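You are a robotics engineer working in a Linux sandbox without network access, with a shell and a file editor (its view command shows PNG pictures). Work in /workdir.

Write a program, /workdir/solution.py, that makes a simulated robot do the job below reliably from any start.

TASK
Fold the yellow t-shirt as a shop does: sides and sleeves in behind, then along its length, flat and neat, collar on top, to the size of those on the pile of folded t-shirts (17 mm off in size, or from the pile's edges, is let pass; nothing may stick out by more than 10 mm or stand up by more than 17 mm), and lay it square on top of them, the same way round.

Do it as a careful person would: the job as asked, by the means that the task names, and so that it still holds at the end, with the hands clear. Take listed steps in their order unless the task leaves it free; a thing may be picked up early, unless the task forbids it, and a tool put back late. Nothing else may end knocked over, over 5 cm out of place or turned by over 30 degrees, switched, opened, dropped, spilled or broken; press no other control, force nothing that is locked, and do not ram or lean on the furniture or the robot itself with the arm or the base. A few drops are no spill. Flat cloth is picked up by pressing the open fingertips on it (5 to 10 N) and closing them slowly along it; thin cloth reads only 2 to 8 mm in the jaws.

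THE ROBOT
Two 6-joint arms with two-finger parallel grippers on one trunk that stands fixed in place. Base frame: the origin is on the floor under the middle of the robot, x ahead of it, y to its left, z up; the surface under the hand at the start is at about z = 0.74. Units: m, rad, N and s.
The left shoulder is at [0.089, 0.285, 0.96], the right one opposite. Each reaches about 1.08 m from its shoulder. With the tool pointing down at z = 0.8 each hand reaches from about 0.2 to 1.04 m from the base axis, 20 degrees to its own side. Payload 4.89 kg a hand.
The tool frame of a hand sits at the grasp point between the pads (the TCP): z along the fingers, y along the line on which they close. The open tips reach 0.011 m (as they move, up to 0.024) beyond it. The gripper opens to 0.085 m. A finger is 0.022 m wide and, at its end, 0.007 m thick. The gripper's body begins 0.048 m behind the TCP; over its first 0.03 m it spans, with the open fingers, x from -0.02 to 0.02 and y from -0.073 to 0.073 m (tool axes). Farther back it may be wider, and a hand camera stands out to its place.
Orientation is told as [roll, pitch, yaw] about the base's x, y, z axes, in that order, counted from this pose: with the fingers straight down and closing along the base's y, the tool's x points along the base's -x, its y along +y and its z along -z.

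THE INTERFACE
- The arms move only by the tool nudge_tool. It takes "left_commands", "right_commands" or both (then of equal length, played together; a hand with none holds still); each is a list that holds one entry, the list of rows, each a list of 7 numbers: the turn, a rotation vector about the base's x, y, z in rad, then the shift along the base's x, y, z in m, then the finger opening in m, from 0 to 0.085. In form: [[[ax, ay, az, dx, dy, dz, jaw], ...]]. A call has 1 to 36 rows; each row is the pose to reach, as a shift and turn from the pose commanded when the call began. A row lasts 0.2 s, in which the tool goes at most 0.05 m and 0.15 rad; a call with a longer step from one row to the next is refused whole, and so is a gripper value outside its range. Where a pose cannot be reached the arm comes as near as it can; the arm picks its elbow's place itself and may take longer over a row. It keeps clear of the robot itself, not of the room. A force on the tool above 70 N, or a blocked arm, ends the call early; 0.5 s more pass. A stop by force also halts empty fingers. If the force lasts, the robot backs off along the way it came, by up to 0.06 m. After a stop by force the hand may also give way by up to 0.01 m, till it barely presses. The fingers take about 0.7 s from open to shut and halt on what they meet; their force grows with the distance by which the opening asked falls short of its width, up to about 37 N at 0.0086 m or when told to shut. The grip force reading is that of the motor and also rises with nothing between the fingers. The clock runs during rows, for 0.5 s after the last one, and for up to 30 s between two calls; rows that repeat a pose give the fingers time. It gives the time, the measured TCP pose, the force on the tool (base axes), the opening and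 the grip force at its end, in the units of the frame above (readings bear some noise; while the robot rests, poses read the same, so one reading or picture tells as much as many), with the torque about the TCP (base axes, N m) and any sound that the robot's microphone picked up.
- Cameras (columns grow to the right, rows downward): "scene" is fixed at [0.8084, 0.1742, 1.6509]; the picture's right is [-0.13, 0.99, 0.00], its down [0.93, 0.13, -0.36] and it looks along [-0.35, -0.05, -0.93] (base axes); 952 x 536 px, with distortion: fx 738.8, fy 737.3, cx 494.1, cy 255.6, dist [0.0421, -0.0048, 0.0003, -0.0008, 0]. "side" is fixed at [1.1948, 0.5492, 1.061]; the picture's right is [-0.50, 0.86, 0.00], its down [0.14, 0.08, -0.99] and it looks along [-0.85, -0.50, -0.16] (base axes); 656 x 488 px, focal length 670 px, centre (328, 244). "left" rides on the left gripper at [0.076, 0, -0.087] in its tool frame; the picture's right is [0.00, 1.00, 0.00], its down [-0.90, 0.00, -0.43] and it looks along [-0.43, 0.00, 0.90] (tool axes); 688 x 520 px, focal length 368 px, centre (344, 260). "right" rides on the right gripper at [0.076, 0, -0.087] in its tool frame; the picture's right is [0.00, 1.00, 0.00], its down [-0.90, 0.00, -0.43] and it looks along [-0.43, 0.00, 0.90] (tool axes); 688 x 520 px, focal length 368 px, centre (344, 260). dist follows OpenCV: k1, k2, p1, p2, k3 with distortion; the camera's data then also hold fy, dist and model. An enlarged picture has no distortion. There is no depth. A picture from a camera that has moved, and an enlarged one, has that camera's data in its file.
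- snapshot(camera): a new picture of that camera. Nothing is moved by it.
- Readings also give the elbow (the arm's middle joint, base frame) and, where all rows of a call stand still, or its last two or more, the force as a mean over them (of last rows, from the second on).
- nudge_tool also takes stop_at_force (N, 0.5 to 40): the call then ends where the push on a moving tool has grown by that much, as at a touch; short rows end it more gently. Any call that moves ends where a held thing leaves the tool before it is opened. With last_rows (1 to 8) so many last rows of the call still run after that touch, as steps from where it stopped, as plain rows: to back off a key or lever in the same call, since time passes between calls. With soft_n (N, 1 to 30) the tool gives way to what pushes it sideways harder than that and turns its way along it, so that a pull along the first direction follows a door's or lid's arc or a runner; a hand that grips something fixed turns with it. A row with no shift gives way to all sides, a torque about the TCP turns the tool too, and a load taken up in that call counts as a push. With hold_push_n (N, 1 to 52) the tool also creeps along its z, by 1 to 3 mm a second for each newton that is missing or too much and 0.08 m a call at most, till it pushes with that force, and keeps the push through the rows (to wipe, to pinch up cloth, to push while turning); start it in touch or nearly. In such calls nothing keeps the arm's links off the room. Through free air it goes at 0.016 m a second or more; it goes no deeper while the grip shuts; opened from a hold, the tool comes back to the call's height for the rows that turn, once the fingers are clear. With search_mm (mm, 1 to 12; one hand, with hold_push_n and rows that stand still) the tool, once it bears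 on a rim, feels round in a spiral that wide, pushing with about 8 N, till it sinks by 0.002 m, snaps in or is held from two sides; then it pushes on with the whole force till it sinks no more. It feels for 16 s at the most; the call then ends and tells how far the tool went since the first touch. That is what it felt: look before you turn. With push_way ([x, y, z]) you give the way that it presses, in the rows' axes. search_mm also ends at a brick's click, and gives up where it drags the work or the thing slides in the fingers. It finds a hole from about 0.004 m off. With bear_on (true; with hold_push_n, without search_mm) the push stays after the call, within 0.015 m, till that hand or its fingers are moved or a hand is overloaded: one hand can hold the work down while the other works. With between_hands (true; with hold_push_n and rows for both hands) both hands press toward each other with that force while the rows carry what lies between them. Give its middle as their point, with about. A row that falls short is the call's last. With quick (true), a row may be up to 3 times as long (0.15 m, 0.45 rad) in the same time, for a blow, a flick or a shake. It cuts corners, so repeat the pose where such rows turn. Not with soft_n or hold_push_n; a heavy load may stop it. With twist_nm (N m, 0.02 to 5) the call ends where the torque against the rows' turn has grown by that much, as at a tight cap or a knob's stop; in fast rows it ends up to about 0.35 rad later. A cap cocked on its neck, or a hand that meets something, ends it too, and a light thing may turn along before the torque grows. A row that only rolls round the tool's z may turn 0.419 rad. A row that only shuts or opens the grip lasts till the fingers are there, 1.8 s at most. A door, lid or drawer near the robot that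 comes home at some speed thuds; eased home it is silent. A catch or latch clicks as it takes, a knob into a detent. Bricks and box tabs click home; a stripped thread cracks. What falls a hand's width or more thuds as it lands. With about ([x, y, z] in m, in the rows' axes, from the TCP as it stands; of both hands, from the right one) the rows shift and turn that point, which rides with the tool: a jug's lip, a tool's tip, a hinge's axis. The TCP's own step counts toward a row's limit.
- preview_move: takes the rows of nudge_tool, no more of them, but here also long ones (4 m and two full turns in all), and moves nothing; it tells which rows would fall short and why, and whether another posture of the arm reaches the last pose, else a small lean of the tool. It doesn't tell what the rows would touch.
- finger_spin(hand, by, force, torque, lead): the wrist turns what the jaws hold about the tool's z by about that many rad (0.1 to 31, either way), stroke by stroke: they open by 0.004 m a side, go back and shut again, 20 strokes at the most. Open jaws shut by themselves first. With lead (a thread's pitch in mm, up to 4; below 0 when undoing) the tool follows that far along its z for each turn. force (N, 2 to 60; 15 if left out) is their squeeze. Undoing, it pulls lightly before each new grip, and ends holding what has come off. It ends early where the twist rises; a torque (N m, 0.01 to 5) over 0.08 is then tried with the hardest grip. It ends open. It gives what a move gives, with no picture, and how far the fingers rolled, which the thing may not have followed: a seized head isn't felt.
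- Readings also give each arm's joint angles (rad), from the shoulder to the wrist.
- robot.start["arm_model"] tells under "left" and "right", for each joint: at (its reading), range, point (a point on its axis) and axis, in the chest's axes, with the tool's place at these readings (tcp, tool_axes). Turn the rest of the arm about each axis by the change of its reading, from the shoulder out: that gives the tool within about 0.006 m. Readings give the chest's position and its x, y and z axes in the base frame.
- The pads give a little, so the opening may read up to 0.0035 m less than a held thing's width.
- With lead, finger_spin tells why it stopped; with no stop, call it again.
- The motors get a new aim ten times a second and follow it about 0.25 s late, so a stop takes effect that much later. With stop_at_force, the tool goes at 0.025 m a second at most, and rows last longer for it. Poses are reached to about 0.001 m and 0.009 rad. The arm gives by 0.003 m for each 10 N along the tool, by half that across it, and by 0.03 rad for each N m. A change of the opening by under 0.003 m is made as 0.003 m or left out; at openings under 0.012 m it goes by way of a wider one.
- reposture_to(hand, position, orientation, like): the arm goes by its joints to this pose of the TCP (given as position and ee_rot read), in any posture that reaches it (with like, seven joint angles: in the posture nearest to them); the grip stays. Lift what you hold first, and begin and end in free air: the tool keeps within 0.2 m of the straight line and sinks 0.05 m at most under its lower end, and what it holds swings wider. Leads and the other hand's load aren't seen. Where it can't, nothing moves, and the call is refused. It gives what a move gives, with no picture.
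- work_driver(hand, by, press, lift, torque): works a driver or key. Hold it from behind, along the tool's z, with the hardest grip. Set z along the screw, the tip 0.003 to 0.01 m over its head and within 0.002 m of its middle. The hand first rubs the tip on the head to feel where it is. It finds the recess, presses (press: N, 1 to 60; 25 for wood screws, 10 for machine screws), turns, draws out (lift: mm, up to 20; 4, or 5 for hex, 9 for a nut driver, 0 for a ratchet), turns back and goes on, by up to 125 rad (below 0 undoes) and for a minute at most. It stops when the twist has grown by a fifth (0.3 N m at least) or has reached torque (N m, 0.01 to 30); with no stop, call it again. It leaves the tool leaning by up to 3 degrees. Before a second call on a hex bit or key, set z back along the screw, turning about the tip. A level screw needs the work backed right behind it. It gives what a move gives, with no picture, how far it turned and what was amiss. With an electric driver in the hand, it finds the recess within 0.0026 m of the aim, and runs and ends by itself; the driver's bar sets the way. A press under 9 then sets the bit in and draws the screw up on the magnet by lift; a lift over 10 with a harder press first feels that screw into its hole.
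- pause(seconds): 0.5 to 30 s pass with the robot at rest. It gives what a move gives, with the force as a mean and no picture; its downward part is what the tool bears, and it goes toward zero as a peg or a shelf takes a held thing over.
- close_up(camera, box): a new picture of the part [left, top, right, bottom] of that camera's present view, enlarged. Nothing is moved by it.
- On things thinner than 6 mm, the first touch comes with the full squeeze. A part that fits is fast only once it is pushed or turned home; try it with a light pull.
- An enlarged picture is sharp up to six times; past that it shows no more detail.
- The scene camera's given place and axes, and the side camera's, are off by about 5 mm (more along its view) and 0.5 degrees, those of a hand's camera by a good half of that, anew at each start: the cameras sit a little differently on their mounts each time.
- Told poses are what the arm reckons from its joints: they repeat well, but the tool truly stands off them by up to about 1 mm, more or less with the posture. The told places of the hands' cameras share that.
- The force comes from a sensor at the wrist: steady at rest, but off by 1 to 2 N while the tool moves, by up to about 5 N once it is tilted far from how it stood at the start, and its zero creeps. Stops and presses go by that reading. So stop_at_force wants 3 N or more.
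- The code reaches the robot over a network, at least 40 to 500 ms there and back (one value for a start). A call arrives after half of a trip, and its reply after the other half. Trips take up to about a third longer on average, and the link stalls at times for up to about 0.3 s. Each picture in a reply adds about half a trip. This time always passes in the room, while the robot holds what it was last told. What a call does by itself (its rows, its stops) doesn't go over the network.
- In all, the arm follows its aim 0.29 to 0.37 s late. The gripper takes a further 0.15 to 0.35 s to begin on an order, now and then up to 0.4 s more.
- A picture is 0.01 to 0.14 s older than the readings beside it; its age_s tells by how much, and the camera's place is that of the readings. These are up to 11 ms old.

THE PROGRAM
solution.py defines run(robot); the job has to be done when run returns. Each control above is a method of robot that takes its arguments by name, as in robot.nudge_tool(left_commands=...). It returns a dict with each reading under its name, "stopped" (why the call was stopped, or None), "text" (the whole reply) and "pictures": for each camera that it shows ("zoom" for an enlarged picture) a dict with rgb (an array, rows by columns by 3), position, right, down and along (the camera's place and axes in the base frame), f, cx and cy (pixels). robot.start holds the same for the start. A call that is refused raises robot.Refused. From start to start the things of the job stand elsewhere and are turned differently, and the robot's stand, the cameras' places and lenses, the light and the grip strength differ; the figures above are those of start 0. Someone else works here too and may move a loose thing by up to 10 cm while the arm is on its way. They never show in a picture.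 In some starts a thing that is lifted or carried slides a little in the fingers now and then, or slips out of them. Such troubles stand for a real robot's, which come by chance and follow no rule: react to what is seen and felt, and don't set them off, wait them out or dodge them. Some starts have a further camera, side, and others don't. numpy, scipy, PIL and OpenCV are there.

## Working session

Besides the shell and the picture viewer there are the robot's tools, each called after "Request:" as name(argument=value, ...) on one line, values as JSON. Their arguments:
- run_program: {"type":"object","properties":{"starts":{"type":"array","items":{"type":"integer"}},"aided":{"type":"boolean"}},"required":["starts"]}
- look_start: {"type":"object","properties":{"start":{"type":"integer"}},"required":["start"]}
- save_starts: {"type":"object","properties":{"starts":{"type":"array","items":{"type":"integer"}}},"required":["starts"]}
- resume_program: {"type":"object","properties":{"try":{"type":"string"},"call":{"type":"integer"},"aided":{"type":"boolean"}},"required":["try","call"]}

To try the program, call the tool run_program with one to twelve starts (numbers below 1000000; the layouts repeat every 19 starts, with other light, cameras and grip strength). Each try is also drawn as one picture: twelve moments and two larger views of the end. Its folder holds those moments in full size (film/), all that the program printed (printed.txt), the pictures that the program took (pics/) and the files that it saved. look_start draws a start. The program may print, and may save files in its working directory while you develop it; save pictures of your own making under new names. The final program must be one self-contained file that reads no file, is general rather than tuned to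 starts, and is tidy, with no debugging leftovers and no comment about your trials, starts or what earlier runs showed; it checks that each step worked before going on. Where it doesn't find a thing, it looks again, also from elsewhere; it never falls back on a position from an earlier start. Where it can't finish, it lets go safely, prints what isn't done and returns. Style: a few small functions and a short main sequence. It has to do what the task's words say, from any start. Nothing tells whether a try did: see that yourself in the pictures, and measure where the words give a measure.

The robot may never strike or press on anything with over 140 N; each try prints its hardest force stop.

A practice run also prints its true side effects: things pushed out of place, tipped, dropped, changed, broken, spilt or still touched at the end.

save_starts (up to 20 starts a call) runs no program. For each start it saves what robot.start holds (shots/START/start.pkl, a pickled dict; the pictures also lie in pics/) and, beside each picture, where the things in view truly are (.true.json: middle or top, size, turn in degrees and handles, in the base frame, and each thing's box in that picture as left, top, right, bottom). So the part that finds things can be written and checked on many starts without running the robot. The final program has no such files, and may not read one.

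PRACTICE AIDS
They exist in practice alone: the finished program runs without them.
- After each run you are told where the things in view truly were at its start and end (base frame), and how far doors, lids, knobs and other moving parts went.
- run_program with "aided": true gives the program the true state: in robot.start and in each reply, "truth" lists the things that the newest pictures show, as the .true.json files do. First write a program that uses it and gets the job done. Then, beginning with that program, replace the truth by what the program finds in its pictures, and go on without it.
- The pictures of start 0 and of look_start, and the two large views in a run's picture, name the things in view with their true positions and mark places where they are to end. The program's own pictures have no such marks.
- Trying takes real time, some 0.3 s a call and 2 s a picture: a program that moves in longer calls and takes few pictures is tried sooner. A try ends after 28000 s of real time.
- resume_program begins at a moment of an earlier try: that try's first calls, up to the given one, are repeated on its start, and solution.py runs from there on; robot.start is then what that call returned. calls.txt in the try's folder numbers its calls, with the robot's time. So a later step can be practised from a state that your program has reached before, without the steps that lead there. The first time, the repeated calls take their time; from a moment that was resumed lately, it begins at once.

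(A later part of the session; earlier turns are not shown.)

```bash
cd /workdir; sed -n 1,420p main.py
```

```text
"""Spread out a crumpled yellow t-shirt, fold it as a shop does and lay it on the pile.

Places and directions on the table are complex numbers x + iy of the base frame.
A hand's pose is [x, y, height of the shut fingertips over the table, yaw, lean x, lean y, opening].
"""
from itertools import product
from types import SimpleNamespace

import cv2
import numpy as np
from scipy.ndimage import gaussian_filter, gaussian_filter1d
from scipy.spatial import cKDTree
from scipy.spatial.transform import Rotation

HANDS = ("left", "right")
SIDE = {"left": 1, "right": -1}
OTHER = {"left": "right", "right": "left"}
BASE = {"left": 0.06 + 0.42j, "right": 0.06 - 0.42j}
BASE_Z, TABLE_Z, TABLE_DEPTH = 0.96, 0.74, 0.70
FINGERTIP, OPEN = 0.0245, 0.085
TOOL_DOWN = np.diag([-1.0, 1.0, -1.0])
UP = np.array([0.0, 0.0, 1.0])


class Setback(Exception):
    """A step did not work; the shirt has to be looked at anew."""


# ---------------------------------------------------------------- geometry

def unit(z):
    return z / (np.abs(z) + 1e-12)


def dot(a, b):
    return (a * np.conj(b)).real


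def length(v):
    return np.linalg.norm(v, axis=-1)


def space(z, height=0.0):
    return np.stack(np.broadcast_arrays(np.real(z), np.imag(z), height), -1)


def plane(p):
    return p[..., 0] + 1j * p[..., 1]


def pose(place, height, yaw, lean=0j, jaw=0.0):
    return np.array([place.real, place.imag, height, yaw, np.real(lean), np.imag(lean), jaw])


def moved(q, shift=0j, rise=0.0, jaw=None):
    q = q + pose(complex(shift), rise, 0.0)
    return q if jaw is None else np.r_[q[:6], jaw]


def tool_frames(poses):
    """TCP positions and tool axes of poses."""
    q = np.atleast_2d(poses)
    turn = Rotation.from_rotvec(space(-1j * plane(q[:, 4:6]))) * Rotation.from_rotvec(q[:, 3:4] * UP)
    axes = turn.as_matrix() @ TOOL_DOWN
    return q[:, :3] + TABLE_Z * UP - FINGERTIP * axes[:, :, 2], axes


def pose_at(hand, tip, axes, jaw):
    """The pose with the fingertips at a point over the table and the tool along given axes."""
    lean = unit(plane(axes[:, 2])) * np.arccos(np.clip(-axes[2, 2], -1, 1))
    ahead = -plane(Rotation.from_rotvec(space(1j * lean)).apply(axes[:, 0]))
    return pose(plane(tip), tip[2], yaw_of(hand, plane(tip), ahead), lean, jaw)


def heading_to(hand, offset):
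    """The direction of an arm's plane when its wrist is at an offset from its base."""
    return unit(offset) * np.exp(1j * SIDE[hand] * np.arcsin(np.minimum(1, 0.134 / np.abs(offset))))


def yaw_of(hand, place, ahead):
    """The yaw that turns the side opposite the camera to a direction, within the wrist's range."""
    heading = heading_to(hand, place - BASE[hand])
    return np.angle(heading) + np.angle(ahead / heading)


# ---------------------------------------------------------------- the arms

HAND_BALLS = np.array([
    (0, 0, 0.005, 0.018), (0, 0.035, -0.04, 0.026), (0, -0.035, -0.04, 0.026), (0, 0.04, -0.07, 0.026),
    (0, -0.04, -0.07, 0.026), (0, 0, -0.105, 0.045), (0, 0, -0.16, 0.045), (0, 0, -0.21, 0.045),
    (0, 0, -0.262, 0.05), (0.08, 0, -0.095, 0.028), (-0.055, 0, -0.10, 0.03)])
RADII = np.r_[HAND_BALLS[:, 3], [0.05] * 4, [0.045] * 5, 0.07, 0.075]
UPPER_ARM, FOREARM, ARM_SPAN = 0.425, 0.392, 0.797


def posture(hand, poses):
    """How far the arm is stretched, its wrist roll, and the centres of balls that cover it."""
    tcp, axes = tool_frames(poses)
    side, base, fingers = SIDE[hand], space(BASE[hand], BASE_Z), axes[:, :, 2]
    wrist = tcp - 0.242 * fingers - base
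    heading = heading_to(hand, plane(wrist))
    ahead, across = space(heading), side * space(1j * heading)
    link = side * np.cross(fingers, across)
    link /= length(link)[:, None]
    knuckle = wrist - 0.1 * link
    forearm_end = knuckle + 0.127 * across
    out, high = (forearm_end * ahead).sum(1), forearm_end[:, 2]
    span = np.hypot(out, high)
    lift = np.arctan2(high, out) + np.arccos(
        np.clip((span ** 2 + UPPER_ARM ** 2 - FOREARM ** 2) / (2 * UPPER_ARM * span), -1, 1))
    elbow = UPPER_ARM * (np.cos(lift)[:, None] * ahead + np.sin(lift)[:, None] * UP)
    arm = [knuckle + 0.03 * link, knuckle - 0.02 * link, (knuckle + forearm_end) / 2, forearm_end + 0.015 * across]
    arm += [forearm_end + t * (elbow - forearm_end) for t in (0.18, 0.36, 0.54, 0.72, 0.88, 1)]
    arm.append(elbow - 0.14 * across)
    balls = np.concatenate([tcp[:, None] + np.einsum("nij,kj->nki", axes, HAND_BALLS[:, :3]),
                            np.stack(arm, 1) + base], 1)
    roll = np.arctan2(-(axes[:, :, 0] * np.cross(link, fingers)).sum(1), -(axes[:, :, 0] * link).sum(1))
    return span, roll, balls


def within_reach(hand, poses, way=None):
    """The poses, leaning away from the shoulder (or a given way) as far as it takes to reach them."""
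    poses = np.atleast_2d(poses)
    outward = np.zeros_like(poses)
    outward[:, 4:6] = space(unit(plane(poses) - BASE[hand]) if way is None else way)[..., :2]
    outward[posture(hand, poses)[0] <= ARM_SPAN] = 0
    low, high = np.zeros((len(poses), 1)), np.full((len(poses), 1), 1.2)
    for _ in range(9 if outward.any() else 0):
        middle = (low + high) / 2
        reached = posture(hand, poses + middle * outward)[0][:, None] <= ARM_SPAN
        low, high = np.where(reached, low, middle), np.where(reached, middle, high)
    return poses + high * outward


def timed(start, paths, speed=0.048, turn=0.14):
    """Rows that take the hands from their start poses through the paths, in step with each other."""
    count = max(len(path) for path in paths.values())
    keys = {h: np.array([start[h], *paths.get(h, [])]) for h in HANDS}
    keys = {h: np.pad(k, ((0, count + 1 - len(k)), (0, 0)), "edge") for h, k in keys.items()}
    fine, limit = {h: [keys[h][:1]] for h in HANDS}, []
    for i, step in enumerate(np.broadcast_to(speed, count)):
        change = {h: keys[h][i + 1] - keys[h][i] for h in HANDS}
        n = 1 + int(max(max(6 * length(d[:3]) / step, 6 * length(d[3:6]) / turn) for d in change.values()))
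        for h in HANDS:
            fine[h].append(keys[h][i] + np.arange(1, n + 1)[:, None] / n * change[h])
        limit += [step] * n
    fine = {h: within_reach(h, np.concatenate(fine[h])) for h in HANDS}
    effort = 0
    for h in HANDS:
        tcp, axes = tool_frames(fine[h])
        turns = Rotation.from_matrix(axes[1:] @ axes[:-1].transpose(0, 2, 1)).magnitude()
        effort = np.maximum(effort, np.maximum(length(np.diff(tcp, axis=0)) / limit, turns / turn))
    clock = np.r_[0, np.cumsum(effort + 1e-9)]
    n = int(np.ceil(clock[-1]))
    ticks = clock[-1] * np.arange(1, n + 1) / n
    return {h: np.stack([np.interp(ticks, clock, column) for column in fine[h].T], 1) for h in HANDS}


def clearance(rows, table):
    """The least room (m) that rows leave between the arms, to the wall and table, and in reach."""
    room, balls = [], {}
    for h in HANDS:
        span, roll, balls[h] = posture(h, rows[h])
        room += [10 * (ARM_SPAN + 0.006 - span.max()), 0.3 * (3.0 - np.abs(roll).max()),
                 (TABLE_DEPTH - table.local(plane(balls[h])).imag - RADII).min(),
                 (balls[h][:, 5:, 2] - RADII[5:]).min() - TABLE_Z + 0.01]
    apart = length(balls["left"][:, :, None] - balls["right"][:, None]) - RADII[:, None] - RADII
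    return min(*room, apart.min())


class Arms:
    """Moves the two hands along checked paths and keeps track of where they are."""

    def __init__(self, robot, table):
        self.robot, self.table, self.reading = robot, table, robot.start
        self.pose, self.aim, self.unsure = {}, {}, set()
        for h in HANDS:
            self.take_reading(h)

    def take_reading(self, hand):
        axes = Rotation.from_euler("xyz", self.reading[hand + "_ee_rot"]).as_matrix() @ TOOL_DOWN
        tip = np.array(self.reading[hand + "_position"]) + FINGERTIP * axes[:, 2] - TABLE_Z * UP
        jaw = self.pose[hand][6] if hand in self.pose else min(OPEN, self.reading[hand + "_gripper_width"])
        self.pose[hand] = self.aim[hand] = pose_at(hand, tip, axes, jaw)

    def room(self, paths, start=None):
        return clearance(timed(start or self.aim, paths), self.table)

    def move(self, paths, speed=0.048, **options):
        """Follows the paths; returns whether a stop that was asked for ended the move."""
        rows = timed(self.aim, paths, speed)
        if clearance(rows, self.table) < min(0.012, clearance(self.pose, self.table) - 0.003):
            raise Setback("no room for a move")
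        touched = self.play({h: rows[h] for h in paths}, **options)
        if not touched and not options:
            self.aim.update({h: path[-1] for h, path in paths.items()})
        return touched

    def play(self, rows, **options):
        for first in range(0, len(next(iter(rows.values()))), 36):
            commands = {}
            for h, poses in rows.items():
                part = np.asarray(poses[first:first + 36])
                tcp, axes = tool_frames(np.vstack([self.pose[h], part]))
                turns = Rotation.from_matrix(axes[1:] @ axes[0].T).as_rotvec()
                commands[h + "_commands"] = [np.c_[turns, tcp[1:] - tcp[0], np.clip(part[:, 6], 0, OPEN)].tolist()]
                self.pose[h] = self.aim[h] = part[-1]
            self.reading = self.robot.nudge_tool(**commands, **options)
            stopped = self.reading["stopped"]
            short = any(length(tool_frames(self.pose[h])[0][0] - self.reading[h + "_position"]) > 0.012 for h in rows)
            for h in rows:
                if stopped or short or "hold_push_n" in options:
                    self.unsure.add(h)
                    self.take_reading(h)
                elif h in self.unsure and self.pose[h][2] > 0.07:
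                    self.unsure.remove(h)
                    self.take_reading(h)
            if stopped and "stop_at_force" in options and "as was asked" in stopped:
                return True
            if stopped or short and "hold_push_n" not in options:
                raise Setback(stopped or "a hand fell short of its aim")
        return False

    def holds(self, hand):
        return self.pose[hand][6] == 0 and self.reading[hand + "_gripper_width"] > 0.0007

    def picture(self, camera):
        return self.robot.snapshot(camera=camera)["pictures"][camera]


# ---------------------------------------------------------------- seeing

def project(picture, points):
    """Pixel places of points in space."""
    d = points - np.asarray(picture["position"])
    depth = np.maximum(d @ np.asarray(picture["along"]), 1e-3)
    x, y = d @ np.asarray(picture["right"]) / depth, d @ np.asarray(picture["down"]) / depth
    if picture.get("dist") is not None:
        k1, k2, p1, p2, k3 = picture["dist"]
        r2 = np.minimum(x * x + y * y, 1.5)
        gain = 1 + k1 * r2 + k2 * r2 ** 2 + k3 * r2 ** 3
        x, y = x * gain + 2 * p1 * x * y + p2 * (r2 + 2 * x * x), y * gain + p1 * (r2 + 2 * y * y) + 2 * p2 * x * y
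    columns, rows = picture["f"] * x + picture["cx"], picture.get("fy", picture["f"]) * y + picture["cy"]
    return np.clip(columns, -9, 9999).astype(np.float32), np.clip(rows, -9, 9999).astype(np.float32)


def hsv(rgb):
    return cv2.cvtColor(rgb, cv2.COLOR_RGB2HSV).astype(int).transpose(2, 0, 1)


class Table:
    """The table's corner next to the robot; local places are u + iv, u along its front, v toward the wall."""

    def __init__(self, pictures):
        grid = np.add.outer(np.arange(-0.3, 1.3, 0.005), 1j * np.arange(-1.1, 1.1, 0.005))
        floor = top = 0
        for picture in pictures:
            hue, saturation, value = hsv(cv2.GaussianBlur(picture["rgb"], (0, 0), 1))
            wood = ((hue < 16) | (hue > 170)) & (saturation > 75) & (value > 25) & (value < 175)
            pale = (saturation < 85) & (value > 95) & ~wood
            pixels = project(picture, space(grid, TABLE_Z))
            floor = np.minimum(1, floor + cv2.remap(wood.astype(np.float32), *pixels, cv2.INTER_LINEAR))
            top = np.minimum(1, top + cv2.remap(pale.astype(np.float32), *pixels, cv2.INTER_LINEAR))
        top = top * (1 - floor)
        edge = (cv2.dilate(floor, np.ones((3, 3))) > 0.5) & (top > 0.5)
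        slope = np.gradient(cv2.GaussianBlur(top - floor, (0, 0), 2))
        points, inward = grid[edge], unit(slope[0] + 1j * slope[1])[edge]

        def border(direction):
            votes, bins = np.histogram(dot(points[dot(inward, direction) > 0.9], direction), np.arange(-1.5, 1.5, 0.004))
            votes = np.convolve(votes, [1, 2, 1], "same")
            return np.sqrt(votes.max()), (bins[votes.argmax()] + 0.002) * direction

        self.along = max(np.exp(1j * np.radians(np.arange(-90, 180, 0.5))), key=lambda d: border(d)[0] + border(-1j * d)[0])
        self.back = -1j * self.along
        self.corner = border(self.along)[1] + border(self.back)[1]

    def place(self, local):
        return self.corner + self.along * np.conj(local)

    def local(self, place):
        return np.conj((place - self.corner) / self.along)


def top_view(pictures, grid, height):
    """What hand pictures show above the fingers, as seen from straight above a grid of places."""
    points = space(grid, TABLE_Z + height)
    view, nearest = np.zeros(grid.shape + (3,), np.uint8), np.full(grid.shape, np.inf)
    for picture in pictures:
        columns, rows = project(picture, points)
        high, wide = picture["rgb"].shape[:2]
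        distance = length(points - picture["position"])
        better = (columns >= 0) & (columns < wide - 1) & (rows >= 0) & (rows < 0.58 * high) & (distance < nearest)
        view[better] = cv2.remap(picture["rgb"], columns, rows, cv2.INTER_LINEAR)[better]
        nearest[better] = distance[better]
    return view


def is_yellow(rgb):
    hue, saturation, value = hsv(rgb)
    return (hue > 14) & (hue < 34) & (saturation > 135) & (value > 50)


def largest_patch(mask, grid):
    """The largest patch of a mask: its filled area and its outline with outward normals."""
    mask = cv2.morphologyEx(mask.astype(np.uint8), cv2.MORPH_OPEN, np.ones((3, 3)))
    contours = cv2.findContours(mask, cv2.RETR_EXTERNAL, cv2.CHAIN_APPROX_NONE)[0]
    if not contours:
        return None
    contour = max(contours, key=cv2.contourArea)
    filled = cv2.drawContours(np.zeros_like(mask), [contour], 0, 1, -1).astype(bool)
    points = grid[contour[:, 0, 1], contour[:, 0, 0]]
    smooth = gaussian_filter1d(points, 6, mode="wrap")
    normals = 1j * unit(np.roll(smooth, 1) - np.roll(smooth, -1))
    normals *= np.sign(dot(points - points.mean(), normals).sum())
    return SimpleNamespace(filled=filled, area=filled.sum() * abs(grid[0, 1] - grid[0, 0]) ** 2, centre=grid[filled].mean(),
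                           points=gaussian_filter1d(points, 1.5, mode="wrap"), normals=normals)


# Half the outline of the flat shirt: from between the collar's tips, real part up, imaginary part sideways.
CUFF_TOP, CUFF_BOTTOM, HEM_CORNER = -0.114 + 0.25j, -0.194 + 0.195j, -0.42 + 0.152j
HALF_OUTLINE = [("neck", -0.019), ("neck", -0.0135 + 0.03j), ("shoulder", 0.0515j), ("shoulder", -0.0095 + 0.061j),
                ("shoulder", -0.0235 + 0.089j), ("sleeve", -0.041 + 0.133j), ("sleeve", -0.052 + 0.155j),
                ("cuff", CUFF_TOP), ("armpit", CUFF_BOTTOM), ("side", -0.18 + 0.158j), ("hem", HEM_CORNER),
                (None, HEM_CORNER.real)]


def mirrored(z, side):
    return z.real + 1j * side * np.imag(z)


def make_pattern():
    rows = []
    for (part, a), (_, b) in zip(HALF_OUTLINE, HALF_OUTLINE[1:]):
        n = round(abs(b - a) / 0.004)
        rows += [(mirrored(a + (k + 0.5) / n * (b - a), side), mirrored(-1j * unit(b - a), side), part, side,
                  {"neck": 2.5, "shoulder": 2.0, "side": 0.6, "hem": 0.6}.get(part, 1.0))
                 for k in range(n) for side in (1, -1)]
    return SimpleNamespace(**dict(zip(("points", "normals", "part", "side", "weight"), map(np.array, zip(*rows)))))


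PATTERN = make_pattern()


def settle_pattern(patch, tree, neck, up):
    """Draws the pattern onto the outline; gives its place and how well each of its points is met."""
    for slack in (0.015, 0.01, 0.007, 0.005, 0.004, 0.004, 0.006):
        points, normals = neck + up * PATTERN.points, up * PATTERN.normals
        distance, nearest = tree.query(space(points))
        met = np.exp(-(distance / slack) ** 2 / 2) * (dot(normals, patch.normals[nearest]) > 0.85)
        slopes = np.c_[normals.real, normals.imag, dot(1j * (points - neck), normals)]
        weighted = slopes.T * met * PATTERN.weight
        dx, dy, turn = np.linalg.solve(weighted @ slopes + np.diag([0.1, 0.1, 0.002]),
                                       weighted @ dot(patch.points[nearest] - points, normals))
        neck, up = neck + dx + 1j * dy, up * np.exp(1j * turn)
    return neck, up, met


def fit_pattern(patch):
    """The place of the flat pattern that explains most of a shirt's outline."""
    points, normals, guesses = patch.points[::4], patch.normals[::4], []
    for up in np.exp(1j * np.radians(np.arange(0, 360, 3))):
        i, j = np.nonzero(dot(normals[:, None], up * PATTERN.normals) > 0.95)
        chest = points[i] - up * (PATTERN.points[j] + 0.15) - patch.centre
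        votes = gaussian_filter(np.histogram2d(chest.real, chest.imag, 100, [[-0.25, 0.25]] * 2, weights=PATTERN.weight[j])[0], 1)
        row, column = np.unravel_index(votes.argmax(), votes.shape)
        guesses.append((votes.max(), patch.centre + 0.005 * complex(row - 49.5, column - 49.5) + 0.15 * up, up))
    peaks = [g for k, g in enumerate(guesses) if g[0] >= max(guesses[k - 1][0], guesses[(k + 1) % len(guesses)][0])]
    tree = cKDTree(space(patch.points))
    fits = [settle_pattern(patch, tree, neck, up) for _, neck, up in sorted(peaks, key=lambda g: -g[0])[:12]]
    return max(fits, key=lambda fit: fit[2] @ PATTERN.weight)


class Shirt:
    """The yellow shirt in a view from above."""

    def __init__(self, view, grid, patch):
        self.points, self.normals, self.centre, self.area = patch.points, patch.normals, patch.centre, patch.area
        self.neck, self.up, self.met = fit_pattern(patch)
        hue, saturation, value = hsv(view)
        printed = patch.filled & (saturation > 70) & (value > 40) & ((hue < 7) | (hue > 85))
        self.face_up = printed.sum() * abs(grid[0, 1] - grid[0, 0]) ** 2 > 2e-4

    def shows(self, part, side=0):
        """How much of a part of the pattern the outline follows, from 0 to 1."""
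        return self.met[(PATTERN.part == part) & (PATTERN.side != -side)].mean()

    def place(self, local, side=1):
        return self.neck + self.up * mirrored(local, side)

    def edge_near(self, place):
        k = np.abs(self.points - place).argmin()
        return self.points[k], self.normals[k]

    def farthest(self, direction):
        return self.points[dot(self.points, direction).argmax()]


# ---------------------------------------------------------------- looking about

def rest_pose(arms, hand):
    """A pose beside the table from which the hand is out of the way."""
    table = arms.table
    choices = [pose(BASE[hand] + 0.42 * np.exp(1j * a), 0.32, a, jaw=OPEN) for a in SIDE[hand] * np.arange(-0.6, 0.7, 0.1)]
    wall = [TABLE_DEPTH - (table.local(plane(posture(hand, q)[2])).imag + RADII).max() for q in choices]
    return choices[max(k for k, room in enumerate(wall) if room >= min(0.06, max(wall)))]


def travel(arms, goals, height=0.2):
    """Takes empty hands to poses by a free way; the hand that has no goal goes to rest."""
    goals = {h: goals[h] if h in goals else rest_pose(arms, h) for h in HANDS}
    raised = {h: moved(arms.aim[h], rise=max(0.0, min(height, goals[h][2]) - arms.aim[h][2])) for h in HANDS}
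    rest = {h: rest_pose(arms, h) for h in HANDS}
    ways = [{h: [raised[h], goals[h]] for h in HANDS}]
    ways += [{h: [raised[h], goals[h]], OTHER[h]: [raised[OTHER[h]], raised[OTHER[h]], goals[OTHER[h]]]} for h in HANDS]
    ways.append({h: [raised[h], rest[h], goals[h]] for h in HANDS})
    rooms = []
    for way in ways:
        rooms.append(arms.room(way))
        if rooms[-1] > 0.03:
```

```bash
cd /workdir; sed -n 420,745p main.py
```

```text
        if rooms[-1] > 0.03:
            break
    arms.move(ways[int(np.argmax(rooms))])


def survey(arms, leans=(-0.35, 0.2)):
    """Pictures of the free end of the table from above."""
    table, pictures = arms.table, []
    for lean in leans:
        travel(arms, {"right": pose(table.place(0.22 + 0.28j), 0.40, np.angle(table.along), lean * table.along, OPEN)})
        pictures.append(arms.picture("right"))
    return pictures


def see_yellow(arms, height):
    grid = arms.table.place(np.add.outer(np.arange(0.9, -0.1, -0.001), 1j * np.arange(-0.08, 0.72, 0.001)))
    view = top_view(survey(arms), grid, height)
    patch = largest_patch(is_yellow(view), grid)
    if patch is None or patch.area < 0.01:
        raise Setback("the yellow t-shirt is not in view")
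    return view, grid, patch


def see_shirt(arms):
    return Shirt(*see_yellow(arms, 0.002))


class Bundle:
    """The box round something folded; its own places count up (real) and sideways (imaginary) from its centre."""

    def __init__(self, view, grid, patch, up):
        turns = up * np.exp(1j * np.radians(np.arange(-30, 30, 0.25)))
        seen = patch.points / turns[:, None]
        spread = lambda values: np.subtract(*np.percentile(values, [90, 10], axis=1))
        self.up = turns[(spread(seen.real) + 2 * spread(seen.imag)).argmin()]
        points, normals = patch.points / self.up, patch.normals / self.up
        left, right = (np.median(points.imag[side * normals.imag > 0.85]) for side in (1, -1))
        top, bottom = points.real.max(), np.median(points.real[normals.real < -0.85])
        self.centre = self.up * complex(top + bottom, left + right) / 2
        self.length, self.width, self.points = top - bottom, left - right, patch.points
        self.outline = (patch.points - self.centre) / self.up

    def place(self, local):
        return self.centre + self.up * local

    def edge_toward(self, direction, start=0j):
        """Where a ray from one of its own places leaves the outline."""
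        seen = (self.outline - start) / direction
        return self.points[np.where(np.abs(seen.imag) < 0.004, seen.real, -1).argmax()]


def see_bundle(arms, up, height=0.01):
    return Bundle(*see_yellow(arms, height), up)


# ---------------------------------------------------------------- gripping

def fingertip_shortfall(opening):
    return FINGERTIP - np.interp(opening, [0, 0.02, 0.04, 0.06, 0.085], [0.0245, 0.0247, 0.023, 0.0193, 0.011])


def edge_grips(hand, edge, outward, bite=0.028, tilt=0j, gap=0.009):
    """Poses with one open finger just outside an edge of the cloth and one pressing on it.

    Far out the hand leans along its pads, for which it may have to turn a little against the edge.
    """
    opening = bite + gap
    for twist in (0, 0.25, -0.25, 0.5, -0.5):
        closing = outward * np.exp(1j * twist)
        place = edge - (bite - opening / 2) * closing
        pads = 1j * closing * np.sign(dot(1j * closing, place - BASE[hand]))
        q = within_reach(hand, pose(place, 0.0, np.angle(pads), pads * dot(tilt, pads) - 0.05 * closing, opening), pads)[0]
        if length(q[4:6]) < 0.6:
            q[2] = 0.009 * abs(tool_frames(q)[1][0, 2, 0]) - fingertip_shortfall(opening) - 0.0005
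            grips = [np.r_[q[:3], yaw_of(hand, place, ahead), q[4:]] for ahead in (pads, -pads)]
            return sorted(grips, key=lambda grip: abs(posture(hand, grip)[1][0]))
    return []


def pinch(arms, grips, outwards):
    """Presses the open fingertips on the cloth and shuts them, the inner finger staying where it is."""
    travel(arms, {h: moved(q, rise=0.11) for h, q in grips.items()})
    arms.move({h: [moved(q, rise=0.008), q] for h, q in grips.items()}, speed=[0.035, 0.005])
    rows = {}
    for h, q in grips.items():
        openings, closing = np.r_[np.linspace(q[6], 0.013, 5)[1:], 0, 0], 1j * np.exp(1j * q[3])
        inward = -closing * np.sign(dot(closing, outwards[h]))
        rows[h] = [moved(q, inward * (q[6] - w) / 2, fingertip_shortfall(q[6]) - fingertip_shortfall(w), w) for w in openings]
    arms.play(rows)
    if not all(arms.holds(h) for h in grips):
        let_go(arms, {h: 0j for h in grips})
        raise Setback("a pinch came up empty")


def let_go(arms, away):
    """Opens the hands and draws them off the cloth."""
    arms.play({h: [moved(arms.pose[h], rise=0.01 * abs(tool_frames(arms.pose[h])[1][0, 2, 1]), jaw=0.02)] for h in away})
    ways = [{h: [moved(arms.aim[h], part * shift, 0.008), moved(arms.aim[h], 1.2 * part * shift, 0.09)] for h, shift in away.items()}
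            for part in (1, 0.5, 0, -0.5)]
    arms.move(next((way for way in ways if arms.room(way) > 0.015), ways[-1]), speed=[0.02, 0.04])


# ---------------------------------------------------------------- spreading the shirt out

def strain(hand, places, easy):
    """A cost that grows as places get hard to reach."""
    distance = np.abs(places - BASE[hand])
    return (np.maximum(0, distance - easy) / 0.12) ** 2 + 400 * np.maximum(0, distance - 1.01) + 30 * np.maximum(0, 0.38 - distance)


def lay_choices(table, pile, hold):
    """Ends and directions for dragging a hanging shirt out flat, the best first."""
    ends = table.place(np.add.outer(np.arange(0.0, 0.56, 0.015), 1j * np.arange(0.05, 0.6, 0.015))).reshape(-1, 1)
    across = np.exp(1j * np.radians(np.arange(15, 166, 5)))
    turned = hold.body * across / hold.across
    forward = 1j * across * np.sign(dot(1j * across, turned))
    forward = {True: forward, False: -forward, None: np.r_[forward, -forward]}[hold.flip]
    across = np.resize(across, forward.shape)
    cost = (np.angle(across / hold.across) / 1.5) ** 2 + (np.angle(across / 1j) / 1.2) ** 4 + 0 * ends.real
    for h in HANDS:
        end = ends + SIDE[h] * hold.half * across
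        cost += strain(h, end, 0.88) + 0.5 * strain(h, end - (hold.drop + 0.05) * forward, 0.8)
        cost += 2 * strain(h, end - hold.drop * forward, 0.82)
    for corner in hold.footprint:
        for side in (1, -1):
            spot = ends + forward * mirrored(corner, side)
            local = table.local(spot)
            for margin in (local.real, local.imag, TABLE_DEPTH - 0.1 - local.imag, 0.55 - local.real):
                cost += (np.maximum(0, 0.04 - margin) / 0.025) ** 2
    order = np.argsort(cost, axis=None)[np.arange(25) ** 2]
    return [(cost[i, j], ends[i, 0], forward[j], across[j]) for i, j in zip(*np.unravel_index(order, cost.shape))]


def lay_paths(hold, grips, end, forward, across, half):
    """Paths that lift the gripped cloth, and that drag it out along the table."""
    lift, drag = {}, {}
    for h, q in grips.items():
        yaw = q[3] + np.angle(across / hold.across)
        if hold.square:
            yaw += np.angle((np.exp(1j * yaw) / forward) ** 2) / 2
        finish, tilt = end + SIDE[h] * half * across, -SIDE[h] * hold.tilt * across
        begin = finish - (hold.drop + 0.05) * forward
        top = pose(begin, hold.drop + 0.04, yaw, -SIDE[h] * max(hold.tilt, 0.7 * hold.splay) * across)
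        splay = hold.splay * SIDE[h] * np.sign(dot(across, 1j * forward))
        middle = np.mean([plane(g) for g in grips.values()])
        lift[h] = [moved(q, rise=0.05, jaw=0)]
        for t in (0.25, 0.5, 0.75):
            step = lift[h][0] + t * (top - lift[h][0])
            centre = middle + t * (end - (hold.drop + 0.05) * forward - middle)
            step[:2] = space(centre + SIDE[h] * half * hold.across * (across / hold.across) ** t)[:2]
            step[2] = 0.05 + (hold.drop - 0.01) * t ** 0.6
            lift[h].append(step)
        lift[h].append(top)
        drag[h] = [moved(top, 0.02 * forward, -0.04), pose(finish - 0.09 * forward, 0.08, yaw + 0.7 * splay, tilt - 0.3 * forward * np.exp(1j * splay)),
                   pose(finish, 0.012, yaw + splay, tilt - 0.55 * forward * np.exp(1j * splay))]
    return lift, drag


def plan_lay(arms, pile, edges, body, **hold):
    """The cheapest safe way to take two edges (place, outward normal) and lay the shirt out by them."""
    plans = []
    for pair in (edges, edges[::-1]):
        edge = dict(zip(HANDS, pair))
        line = edge["left"][0] - edge["right"][0]
        plan = SimpleNamespace(across=unit(line), body=body, outwards={h: edge[h][1] for h in HANDS}, **hold)
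        plan.tilt = float(np.clip(3 * (0.15 - abs(line) / 2), 0, 0.25))
        options = [edge_grips(h, *edge[h], plan.bite, -SIDE[h] * plan.tilt * plan.across) for h in HANDS]
        options = [dict(zip(HANDS, grips)) for grips in product(*options)]
        options = [grips for grips in options if clearance(grips, arms.table) > 0.02]
        for choice, plan.grips in product(lay_choices(arms.table, pile, plan), options):
            cost, plan.end, plan.forward, plan.turned = choice
            lift, drag = lay_paths(plan, plan.grips, plan.end, plan.forward, plan.turned, min(plan.half, abs(line) / 2))
            wide = lay_paths(plan, plan.grips, plan.end, plan.forward, plan.turned, plan.half)[1]
            if all(arms.room({h: lift[h] + path[h] for h in HANDS}, plan.grips) > 0.02 for path in (drag, wide)):
                plan.cost = cost + sum(strain(h, edge[h][0], 0.88) for h in HANDS)
                plans.append(plan)
                break
    return min(plans, key=lambda p: p.cost, default=None)


def lay_out(arms, plan):
    """Takes the shirt in both hands, pulls it taut and drags it out flat."""
    pinch(arms, plan.grips, plan.outwards)
    held = {h: arms.pose[h] for h in HANDS}
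    apart = lambda: abs(plane(arms.pose["left"]) - plane(arms.pose["right"])) / 2
    route = (plan, held, plan.end, plan.forward, plan.turned)
    arms.move(lay_paths(*route, min(plan.half, apart()))[0])
    half = apart()
    if plan.half > half + 0.003:
        taut = arms.move({h: path[-1:] for h, path in lay_paths(*route, plan.half)[0].items()}, stop_at_force=3)
        half = apart() - 0.008 * taut
    arms.move(lay_paths(*route, half)[1])
    let_go(arms, {h: -0.035 * unit(plane(arms.pose[h][4:6])) for h in HANDS})


def by_shoulders(arms, pile, shirt, flip, wide=0.17):
    line, edges = np.array([z for _, z in HALF_OUTLINE[3:8]]), []
    for side in (1, -1):
        out = np.arange(wide, 0.135, -0.005)
        spots = [shirt.place(z, side) for z in np.interp(out, line.imag, line.real) + 1j * out]
        misses = np.array([abs(shirt.edge_near(spot)[0] - spot) for spot in spots])
        edges.append((shirt.edge_near(spots[np.maximum(misses, 0.006).argmin()])[0], shirt.up * np.exp(0.53j * side)))
    return plan_lay(arms, pile, edges, -shirt.up, flip=flip, half=wide + 0.005, drop=0.35, bite=0.028, square=True, splay=0.53,
                    footprint=[z + 0.085 for z in (0.05j, CUFF_TOP, HEM_CORNER)])


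def by_hem(arms, pile, shirt, flip):
    corners = [shirt.farthest(shirt.up * (-1 + 0.8j * side)) for side in (1, -1)]
    along = unit(corners[0] - corners[1])
    edges = [(shirt.edge_near(corner - 0.022 * side * along + 0.004j * along)[0], 1j * along) for corner, side in zip(corners, (1, -1))]
    return plan_lay(arms, pile, edges, shirt.up, flip=flip, half=0.13, drop=0.41, bite=0.028, square=True, splay=0.0,
                    footprint=[0.01 + 0.155j, -0.3 + 0.25j, -0.41 + 0.07j])


def by_ends(arms, pile, shirt, skip=0):
    """Takes two corners of a heap that lie far apart."""
    n = len(shirt.points)
    bulge = dot(2 * shirt.points - np.roll(shirt.points, 25) - np.roll(shirt.points, -25), shirt.normals)
    corners = [k for k in range(n) if bulge[k] > 0.008 and bulge[k] == bulge[np.arange(k - 20, k + 21) % n].max()]
    pairs = sorted(((a, b) for a in corners for b in corners if a < b),
                   key=lambda ab: -abs(shirt.points[ab[0]] - shirt.points[ab[1]]) - bulge[list(ab)].sum())
    for pair in pairs[skip:skip + 5]:
        edges = [(shirt.points[k], shirt.normals[k]) for k in pair]
        plan = plan_lay(arms, pile, edges, 1j * unit(edges[0][0] - edges[1][0]), flip=None, half=0.24, drop=0.34, bite=0.036,
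                        square=False, splay=0.0, footprint=[0.24j, -0.33 + 0.12j])
        if plan:
            return plan
    return None


# ---------------------------------------------------------------- folding

def easiest(arms, options, costs=0):
    """The easiest of several sets of paths for which there is room; a hand without a path rests."""
    def effort(paths):
        return sum(strain(h, plane(np.array(p)), 0.7).max() + 0.05 * abs(posture(h, p)[1]).max() for h, p in paths.items())

    rest = {h: rest_pose(arms, h) for h in HANDS}
    for paths in (options[k] for k in np.argsort(np.add([effort(paths) for paths in options], costs))):
        if arms.room({h: p[1:] for h, p in paths.items()}, {**rest, **{h: p[0] for h, p in paths.items()}}) > 0.02:
            return paths
    raise Setback("the work is out of reach")


def follow(arms, paths, speed):
    travel(arms, {h: p[0] for h, p in paths.items()})
    arms.move({h: p[1:] for h, p in paths.items()}, speed)


def resting(q, level):
    """The pose at the height where the lowest corner of its fingers is at a level over the table."""
    slope = np.abs(tool_frames(q)[1][0, 2])
    return np.r_[q[:2], level + slope @ [0.011, 0.007 + q[6] / 2, -fingertip_shortfall(q[6])], q[3:]]


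def fold_path(held, outward, crease, square, landing, arch=0.8):
    """The arc on which a held edge is carried over a crease; the fingers end pointing back at it."""
    radius = dot(plane(held) - crease, square)
    path = []
    for t in np.linspace(0, 1, 9)[1:]:
        step = moved(held, -radius * (1 - np.cos(np.pi * t)) * square, arch * radius * np.sin(np.pi * t) + landing * t ** 0.5, 0.0)
        turn = 2 * t * np.angle(square / outward)
        step[3] += turn
        step[4:6] += space(0.65 * t * outward * np.exp(1j * turn))[:2]
        path.append(step)
    return path


def fold(arms, edge, outward, crease, square, landing=0.014, bite=0.028):
    """Takes an edge in one hand and folds it over a crease that runs square to a direction."""
    options = [{h: [q] + fold_path(q, outward, crease, square, landing)} for h in HANDS for q in edge_grips(h, edge, outward, bite)]
    (hand, path), = easiest(arms, options).items()
    pinch(arms, {hand: path[0]}, {hand: outward})
    arms.move({hand: fold_path(arms.pose[hand], outward, crease, square, landing)}, speed=0.04)
    let_go(arms, {hand: -0.035 * square ** 2 / outward})


def fold_side(arms, shirt, side, half_width):
    square = 1j * side * shirt.up
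    k = np.abs(shirt.points - shirt.place(0.45 * CUFF_TOP + 0.55 * CUFF_BOTTOM, side)).argmin()
    facing = shirt.normals[np.arange(k - 12, k + 13) % len(shirt.points)].mean()
    outward = square * np.exp(1j * np.clip(np.angle(facing / square), -0.7, 0.7))
    fold(arms, shirt.points[k], outward, shirt.neck + (half_width + 0.004) * square, square, landing=0.018)


def fold_length(arms, strip, long):
    fold(arms, strip.edge_toward(-1), -strip.up, strip.place(strip.length / 2 - long - 0.01), -strip.up, landing=0.025, bite=0.034)


# ---------------------------------------------------------------- onto the pile

def carrying(hand, grip, up, place, height, new_up, trail):
    """The pose that has the grip's bundle hang with its front toward new_up, or trail that way by an angle."""
    turn = Rotation.from_rotvec(trail * space(-1j * new_up)) * Rotation.from_rotvec(np.angle(-new_up / up) * UP)
    return pose_at(hand, space(place, height), turn.as_matrix() @ tool_frames(grip)[1][0], 0.0)


def stack_paths(hand, grip, up, pile, long, inset, trail=0.95):
    """Paths that lift a bundle by its fold, swing it over to the pile and lay it down on its other face."""
    hang, start = long - inset, plane(grip)
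    end = pile.centre - (pile.length / 2 - inset) * pile.up
    begin = end + (hang + 0.02) * pile.up
    lifted = moved(grip, 0.6 * hang * up, hang + 0.03, 0.0)
    lift = [moved(grip, 0.1 * hang * up, 0.3 * hang, 0.0), lifted]
    lay = [carrying(hand, grip, up, end + along * pile.up, pile.height + high, pile.up, trail * part) for along, high, part in (
        (hang + 0.02, hang + 0.04, 0.0), (hang + 0.015, hang - 0.005, 0.1), (0.62 * hang, 0.55 * hang, 0.5), (0.2 * hang, 0.06, 0.85), (0.0, 0.02, 1.0))]
    return lift + [moved(lifted, rise=pile.height + 0.01), lay[0]], lay[1:]


def stack(arms, bundle, pile, bite=0.04, trail=0.95):
    edge, options = bundle.edge_toward(-1), []
    for h, lean in product(HANDS, (0, 0.25, -0.25, 0.5, -0.5)):
        for q in edge_grips(h, edge, -bundle.up, bite, 1j * lean * bundle.up, gap=0.012):
            held = moved(q, (bite + 0.012) / 2 * bundle.up, jaw=0.0)
            lift, lay = stack_paths(h, held, bundle.up, pile, bundle.length, bite, trail)
            stretch = max(0.0, posture(h, lay)[0].max() - ARM_SPAN)
            options.append((abs(lean) + 10 * stretch, {h: [q] + lift + lay}))
    (hand, path), = easiest(arms, [paths for _, paths in options], [cost for cost, _ in options]).items()
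    pinch(arms, {hand: path[0]}, {hand: -bundle.up})
    arms.move({hand: path[1:5]}, 0.04)
    arms.move({hand: path[5:]}, 0.03)
    let_go(arms, {hand: -0.05 * pile.up})
```

```bash
cd /workdir; cat tools/hooks.py tools/mock2.py tools/grid.py tools/tops.py; nproc; free -g
```

```text
import sys,time,os,re; sys.path.insert(0,'/workdir')
import numpy as np, cv2, main
from main import *
def say(*a):
    with open('log.txt','a') as f: print(*a,file=f)
def start_no(): return int(re.findall(r'start(\d+)',os.getcwd())[-1])
def run_no(): return int(re.findall(r'runs/(\d+)',os.getcwd())[-1])
def saved_table(i=None):
    import pickle
    s=pickle.load(open(f'/workdir/shots/{(start_no() if i is None else i)%19}/start.pkl','rb'))
    return Table([s['pictures'][c] for c in ('scene','left','right')])
S=SimpleNamespace(n=0,k=0,truth={},t0=time.time())
def keep(r):
    for t in (r.get('truth') or []): S.truth[t['name']]=t
def truth(name):
    for n,t in S.truth.items():
        if name in n: return t
def caller():
    f=sys._getframe(2); out=[]
    while f and f.f_code.co_name!='run' and len(out)<6:
        if f.f_code.co_name not in('play','move','picture','<lambda>','call'): out.append(f.f_code.co_name)
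        f=f.f_back
    return '<'.join(out[:3])
class Logged:
    def __init__(s,r):
        s.r=r; s.start=r.start; s.Refused=r.Refused; keep(r.start); say('begin',time.ctime())
    def __getattr__(s,name):
        def call(**kw):
            r=getattr(s.r,name)(**kw); S.n+=1; keep(r); t=truth('yellow')
            if name=='nudge_tool':
                say(f"[{S.n} t={r.get('clock')} w={time.time()-S.t0:.0f}] {caller()}",*[f"| {h[0]} {r[h+'_position']} F{r[h+'_force']} j{r[h+'_gripper_width']}" for h in HANDS if h+'_commands' in kw],(r.get('stopped') or '')[:110])
            else: say(f'[{S.n}] {name}',kw,caller())
            if t and name!='nudge_tool': say('      K',t.get('own_corners'),'n',t.get('neck'),'top',t['top_z'],'open',t.get('lies_open'),'size',t.get('size'))
            return r
        return call
def save(name,rgb):
    S.k+=1; cv2.imwrite(f'top{S.k:02d}_{name}.png',rgb[...,::-1])
def px(grid,z):
    a=(z-grid[0,0]); return int(round(dot(a,grid[0,1]-grid[0,0])/abs(grid[0,1]-grid[0,0])**2)),int(round(dot(a,grid[1,0]-grid[0,0])/abs(grid[1,0]-grid[0,0])**2))
_init=Shirt.__init__
def init(s,view,grid,patch):
    _init(s,view,grid,patch); im=view.copy()
    for q,m in list(zip(s.neck+s.up*PATTERN.points,s.met))[::3]: cv2.circle(im,px(grid,q),2,(0,255,0) if m>.5 else (255,0,0),-1)
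    save('shirt',im[230:])
    say('   SHIRT area %.3f up %s score %.0f'%(s.area,s.face_up,s.met@PATTERN.weight),{p:(round(float(s.shows(p,1)),2),round(float(s.shows(p,-1)),2)) for p in ('neck','shoulder','sleeve','cuff','armpit','side','hem')})
Shirt.__init__=init
def tell(arms,plan):
    if plan is None: return say('   NO PLAN')
    t=arms.table; say('   PLAN cost %.2f end %s forward %.0f grips'%(plan.cost,np.round(t.local(plan.end),3),np.degrees(np.angle(np.conj(plan.forward/t.along)))),{h:(np.round(t.local(plane(q)),3),q[3:6].round(2)) for h,q in plan.grips.items()})
def side_pic(robot,name,centre,size=0.3):
    if 'side' not in robot.start['pictures'] and not getattr(S,'side',None): return
    p=getattr(S,'side',None) or robot.start['pictures']['side']
    c,r=project(p,space(np.array([centre]),0.76)); d=length(space(centre,0.76)-p['position']); w=p['f']*size/d
    box=[int(max(0,c[0]-w)),int(max(0,r[0]-w/2)),int(min(p['rgb'].shape[1],c[0]+w)),int(min(p['rgb'].shape[0],r[0]+w/2))]
    save(name,robot.close_up(camera='side',box=box)['pictures']['zoom']['rgb'])
def use_side(i=None):
    import pickle
    S.side=pickle.load(open(f'/workdir/shots/{(start_no() if i is None else i)%19}/start.pkl','rb'))['pictures'].get('side')
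def crossing(shirt,origin,direction):
    l=(shirt.points-origin)/direction; k=np.nonzero((abs(l.imag)<0.002)&(l.real>0))[0]
    return shirt.points[k[l.real[k].argmax()]]
def axis(shirt):
    up=unit(shirt.neck-shirt.centre); l=(shirt.points-shirt.neck)/up
    low=l[(l.real<-0.25)&(l.real>-0.38)]
    mid=-0.315+0.5j*(np.median(low.imag[low.imag>0])+np.median(low.imag[low.imag<0]))
    return shirt.neck,up*unit(-mid)
def why(arms,paths,start=None):
    rows=timed(start or arms.aim,paths); B={}; out={}
    for h in HANDS:
        span,roll,B[h]=posture(h,rows[h])
        out[h]=dict(span=span.max().round(3),roll=abs(roll).max().round(2),wall=(TABLE_DEPTH-arms.table.local(plane(B[h])).imag-RADII).min().round(3),table=((B[h][:,5:,2]-RADII[5:]).min()-TABLE_Z).round(3))
    ap=length(B['left'][:,:,None]-B['right'][:,None])-RADII[:,None]-RADII
    return {h:{k:float(v) for k,v in o.items()} for h,o in out.items()},float(ap.min().round(3)),[int(i) for i in np.unravel_index(ap.argmin(),ap.shape)]
_easiest=main.easiest
def easiest(arms,options,costs=0):
    try: return _easiest(arms,options,costs)
    except Setback:
        rest={h:rest_pose(arms,h) for h in HANDS}
        for paths in options[:12]: say('   WHY',list(paths),why(arms,{h:p[1:] for h,p in paths.items()},{**rest,**{h:p[0] for h,p in paths.items()}}))
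        raise
main.easiest=easiest
def heap_AB(shirt):
    oc=plane(np.array(truth('yellow')['own_corners'])); r=unit((oc[2]-oc[3])/(0.021+0.190j))
    H=lambda z:oc[3]+r*(z-(0.691-0.036j))
    n=len(shirt.points); bulge=dot(2*shirt.points-np.roll(shirt.points,25)-np.roll(shirt.points,-25),shirt.normals)
    out=[]
    for z in (0.706-0.071j,0.622+0.161j):
        k=np.where(abs(shirt.points-H(z))<0.03,bulge,-1).argmax(); out.append((shirt.points[k],shirt.normals[k]))
    return out
def by_AB(arms,shirt,face_up):
    A,B=heap_AB(shirt)
    return plan_lay(arms,None,[B,A],1j*unit(B[0]-A[0]),flip=not face_up,half=0.24,drop=0.34,bite=0.036,square=False,splay=0.0,footprint=[0.24j,-0.33+0.12j])

_binit=Bundle.__init__
def binit(s,view,grid,patch,up):
    _binit(s,view,grid,patch,up); im=view.copy()
    c=[px(grid,s.place(a*s.length/2+1j*b*s.width/2)) for a,b in ((1,1),(1,-1),(-1,-1),(-1,1))]
    for q in c: cv2.circle(im,q,3,(255,0,0),-1)
    x,y=px(grid,s.centre); im=np.pad(im,((260,260),(260,260),(0,0)))[y:y+520,x:x+520]
    save('bundle',im); say('   BUNDLE %.3f x %.3f'%(s.length,s.width),'extent',np.round([s.outline.real.min(),s.outline.imag.min(),s.outline.imag.max()],3))
Bundle.__init__=binit
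def true_pile(table):
    b=truth('blue'); up=1j*np.exp(1j*np.radians(b['yaw'])); up*=np.sign(dot(up,table.back))
    return SimpleNamespace(centre=complex(*b['centre'][:2]),up=up,length=0.229,width=0.189,height=0.042)
def look_at(arms,hand,place,name,high=0.30):
    way=unit(place-BASE[hand]); q=pose(place+0.06*way,high,np.angle(way),-0.0*way,OPEN)
    q=pose(place-0.0*way,high,np.angle(way),0.05*way,OPEN)
    travel(arms,{hand:q},0.2); p=arms.picture(hand); save(name,p['rgb']); return p
import sys,os,pickle,glob,json; sys.path[:0]=['/workdir/tools','/workdir']
import numpy as np, geo
from base import ik,Rot,R0,norm,HANDS
class Mock:
    class Refused(Exception): pass
    def __init__(s,i,pics):
        s.start=pickle.load(open(f'/workdir/shots/{i%19}/start.pkl','rb')); s.st=dict(s.start); s.pics=pics; s.k=0
        s.start['truth']=[t for f in glob.glob(f'/workdir/shots/{i%19}/pics/*.true.json') for t in json.load(open(f))['things']]
        s.p={h:np.array(s.start[h+'_position']) for h in HANDS}; s.R={h:R0 for h in HANDS}; s.st['stopped']=None
    def nudge_tool(s,**kw):
        for h in HANDS:
            if h+'_commands' not in kw: continue
            rows=np.array(kw[h+'_commands'][0]); n=len(rows); assert 0<n<=36
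            P=s.p[h]+rows[:,3:6]; R=Rot.from_rotvec(rows[:,:3]).as_matrix()@s.R[h]
            dp=norm(np.diff(np.vstack([s.p[h],P]),axis=0)); RR=np.concatenate([s.R[h][None],R])
            dr=Rot.from_matrix(RR[1:]@RR[:-1].transpose(0,2,1)).magnitude(); q=3 if kw.get('quick') else 1
            assert dp.max()<=0.05*q and dr.max()<=0.15*q,(dp.max(),dr.max())
            k=ik(h,P,R)
            if k['D'].max()>0.812 or abs(k['q6']).max()>3.0: print('   REACH',h,k['D'].max(),abs(k['q6']).max())
            s.p[h],s.R[h]=P[-1],R[-1]
            s.st[h+'_position']=P[-1].round(4).tolist(); s.st[h+'_ee_rot']=Rot.from_matrix(R[-1]@R0.T).as_euler('xyz').tolist(); s.st[h+'_gripper_width']=max(rows[-1,6],0.004)
        s.st['clock']=round(s.st['clock']+0.2*n+0.7,1)
        return dict(s.st)
    def snapshot(s,camera):
        p=geo.loadpic(s.pics[s.k%len(s.pics)]); s.k+=1
        return dict(s.st,pictures={camera:p})
    def close_up(s,camera,box): return dict(s.st,pictures={'zoom':{'rgb':np.zeros((9,9,3),np.uint8)}})
    def pause(s,seconds): return dict(s.st)
if __name__=='__main__':
    st=int(sys.argv[1]); d=f'/tmp/runs/999_start{st}'; os.makedirs(d,exist_ok=True)
    pics=[os.path.abspath(f) for a in sys.argv[2:] for f in sorted(glob.glob('/workdir/runs/'+a))]
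    os.chdir(d); open('log.txt','w')
    import solution
    m=Mock(st,pics); solution.run(m); print('clock',m.st['clock']); os.system(r'grep -v "^\[" log.txt | grep -v "   K " | cut -c1-250')
import sys,glob,cv2,numpy as np,os
H=int(sys.argv[1]); rows=[]
for d in sorted(glob.glob('runs/'+sys.argv[2]),key=lambda d:(d.split('_')[0],int(d.split('start')[1]))):
    ims=[]
    for f in sorted(f for p in (sys.argv[3] if len(sys.argv)>3 else 'top*.png').split(',') for f in glob.glob(d+'/'+p)):
        im=cv2.imread(f); im=cv2.resize(im,(int(im.shape[1]*H/im.shape[0]),H),interpolation=cv2.INTER_AREA)
        cv2.putText(im,d[5:].replace('_start','s')+' '+os.path.basename(f)[:-4].replace('top',''),(4,14),0,0.45,(0,0,255),1); ims.append(im)
    n=int(sys.argv[4]) if len(sys.argv)>4 else 99
    rows+=[np.hstack(ims[i:i+n]) for i in range(0,len(ims),n)]
W=max(r.shape[1] for r in rows)
cv2.imwrite('viz/a.jpg',np.vstack([np.pad(r,((0,0),(0,W-r.shape[1]),(0,0))) for r in rows]),[1,88])
import sys,glob; sys.path.insert(0,'/workdir/tools')
import cv2,numpy as np,os
H=int(sys.argv[1]); n=int(sys.argv[3]); ims=[]
for pat in sys.argv[2].split(','):
  for f in sorted(glob.glob('runs/'+pat)):
    im=cv2.imread(f); im=cv2.resize(im,(int(im.shape[1]*H/im.shape[0]),H),interpolation=cv2.INTER_AREA)
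    t=f.split('/'); cv2.putText(im,t[1].replace('_start','s')+' '+os.path.basename(f)[:-4],(4,14),0,0.5,(0,0,255),1); ims.append(im)
R=[np.hstack(ims[i:i+n]) for i in range(0,len(ims),n)]; W=max(r.shape[1] for r in R)
cv2.imwrite('viz/a.jpg',np.vstack([np.pad(r,((0,0),(0,W-r.shape[1]),(0,0))) for r in R]),[1,88])
2
               total        used        free      shared  buff/cache   available
Mem:               3           0           3           0           0           3
Swap:              0           0           0
```

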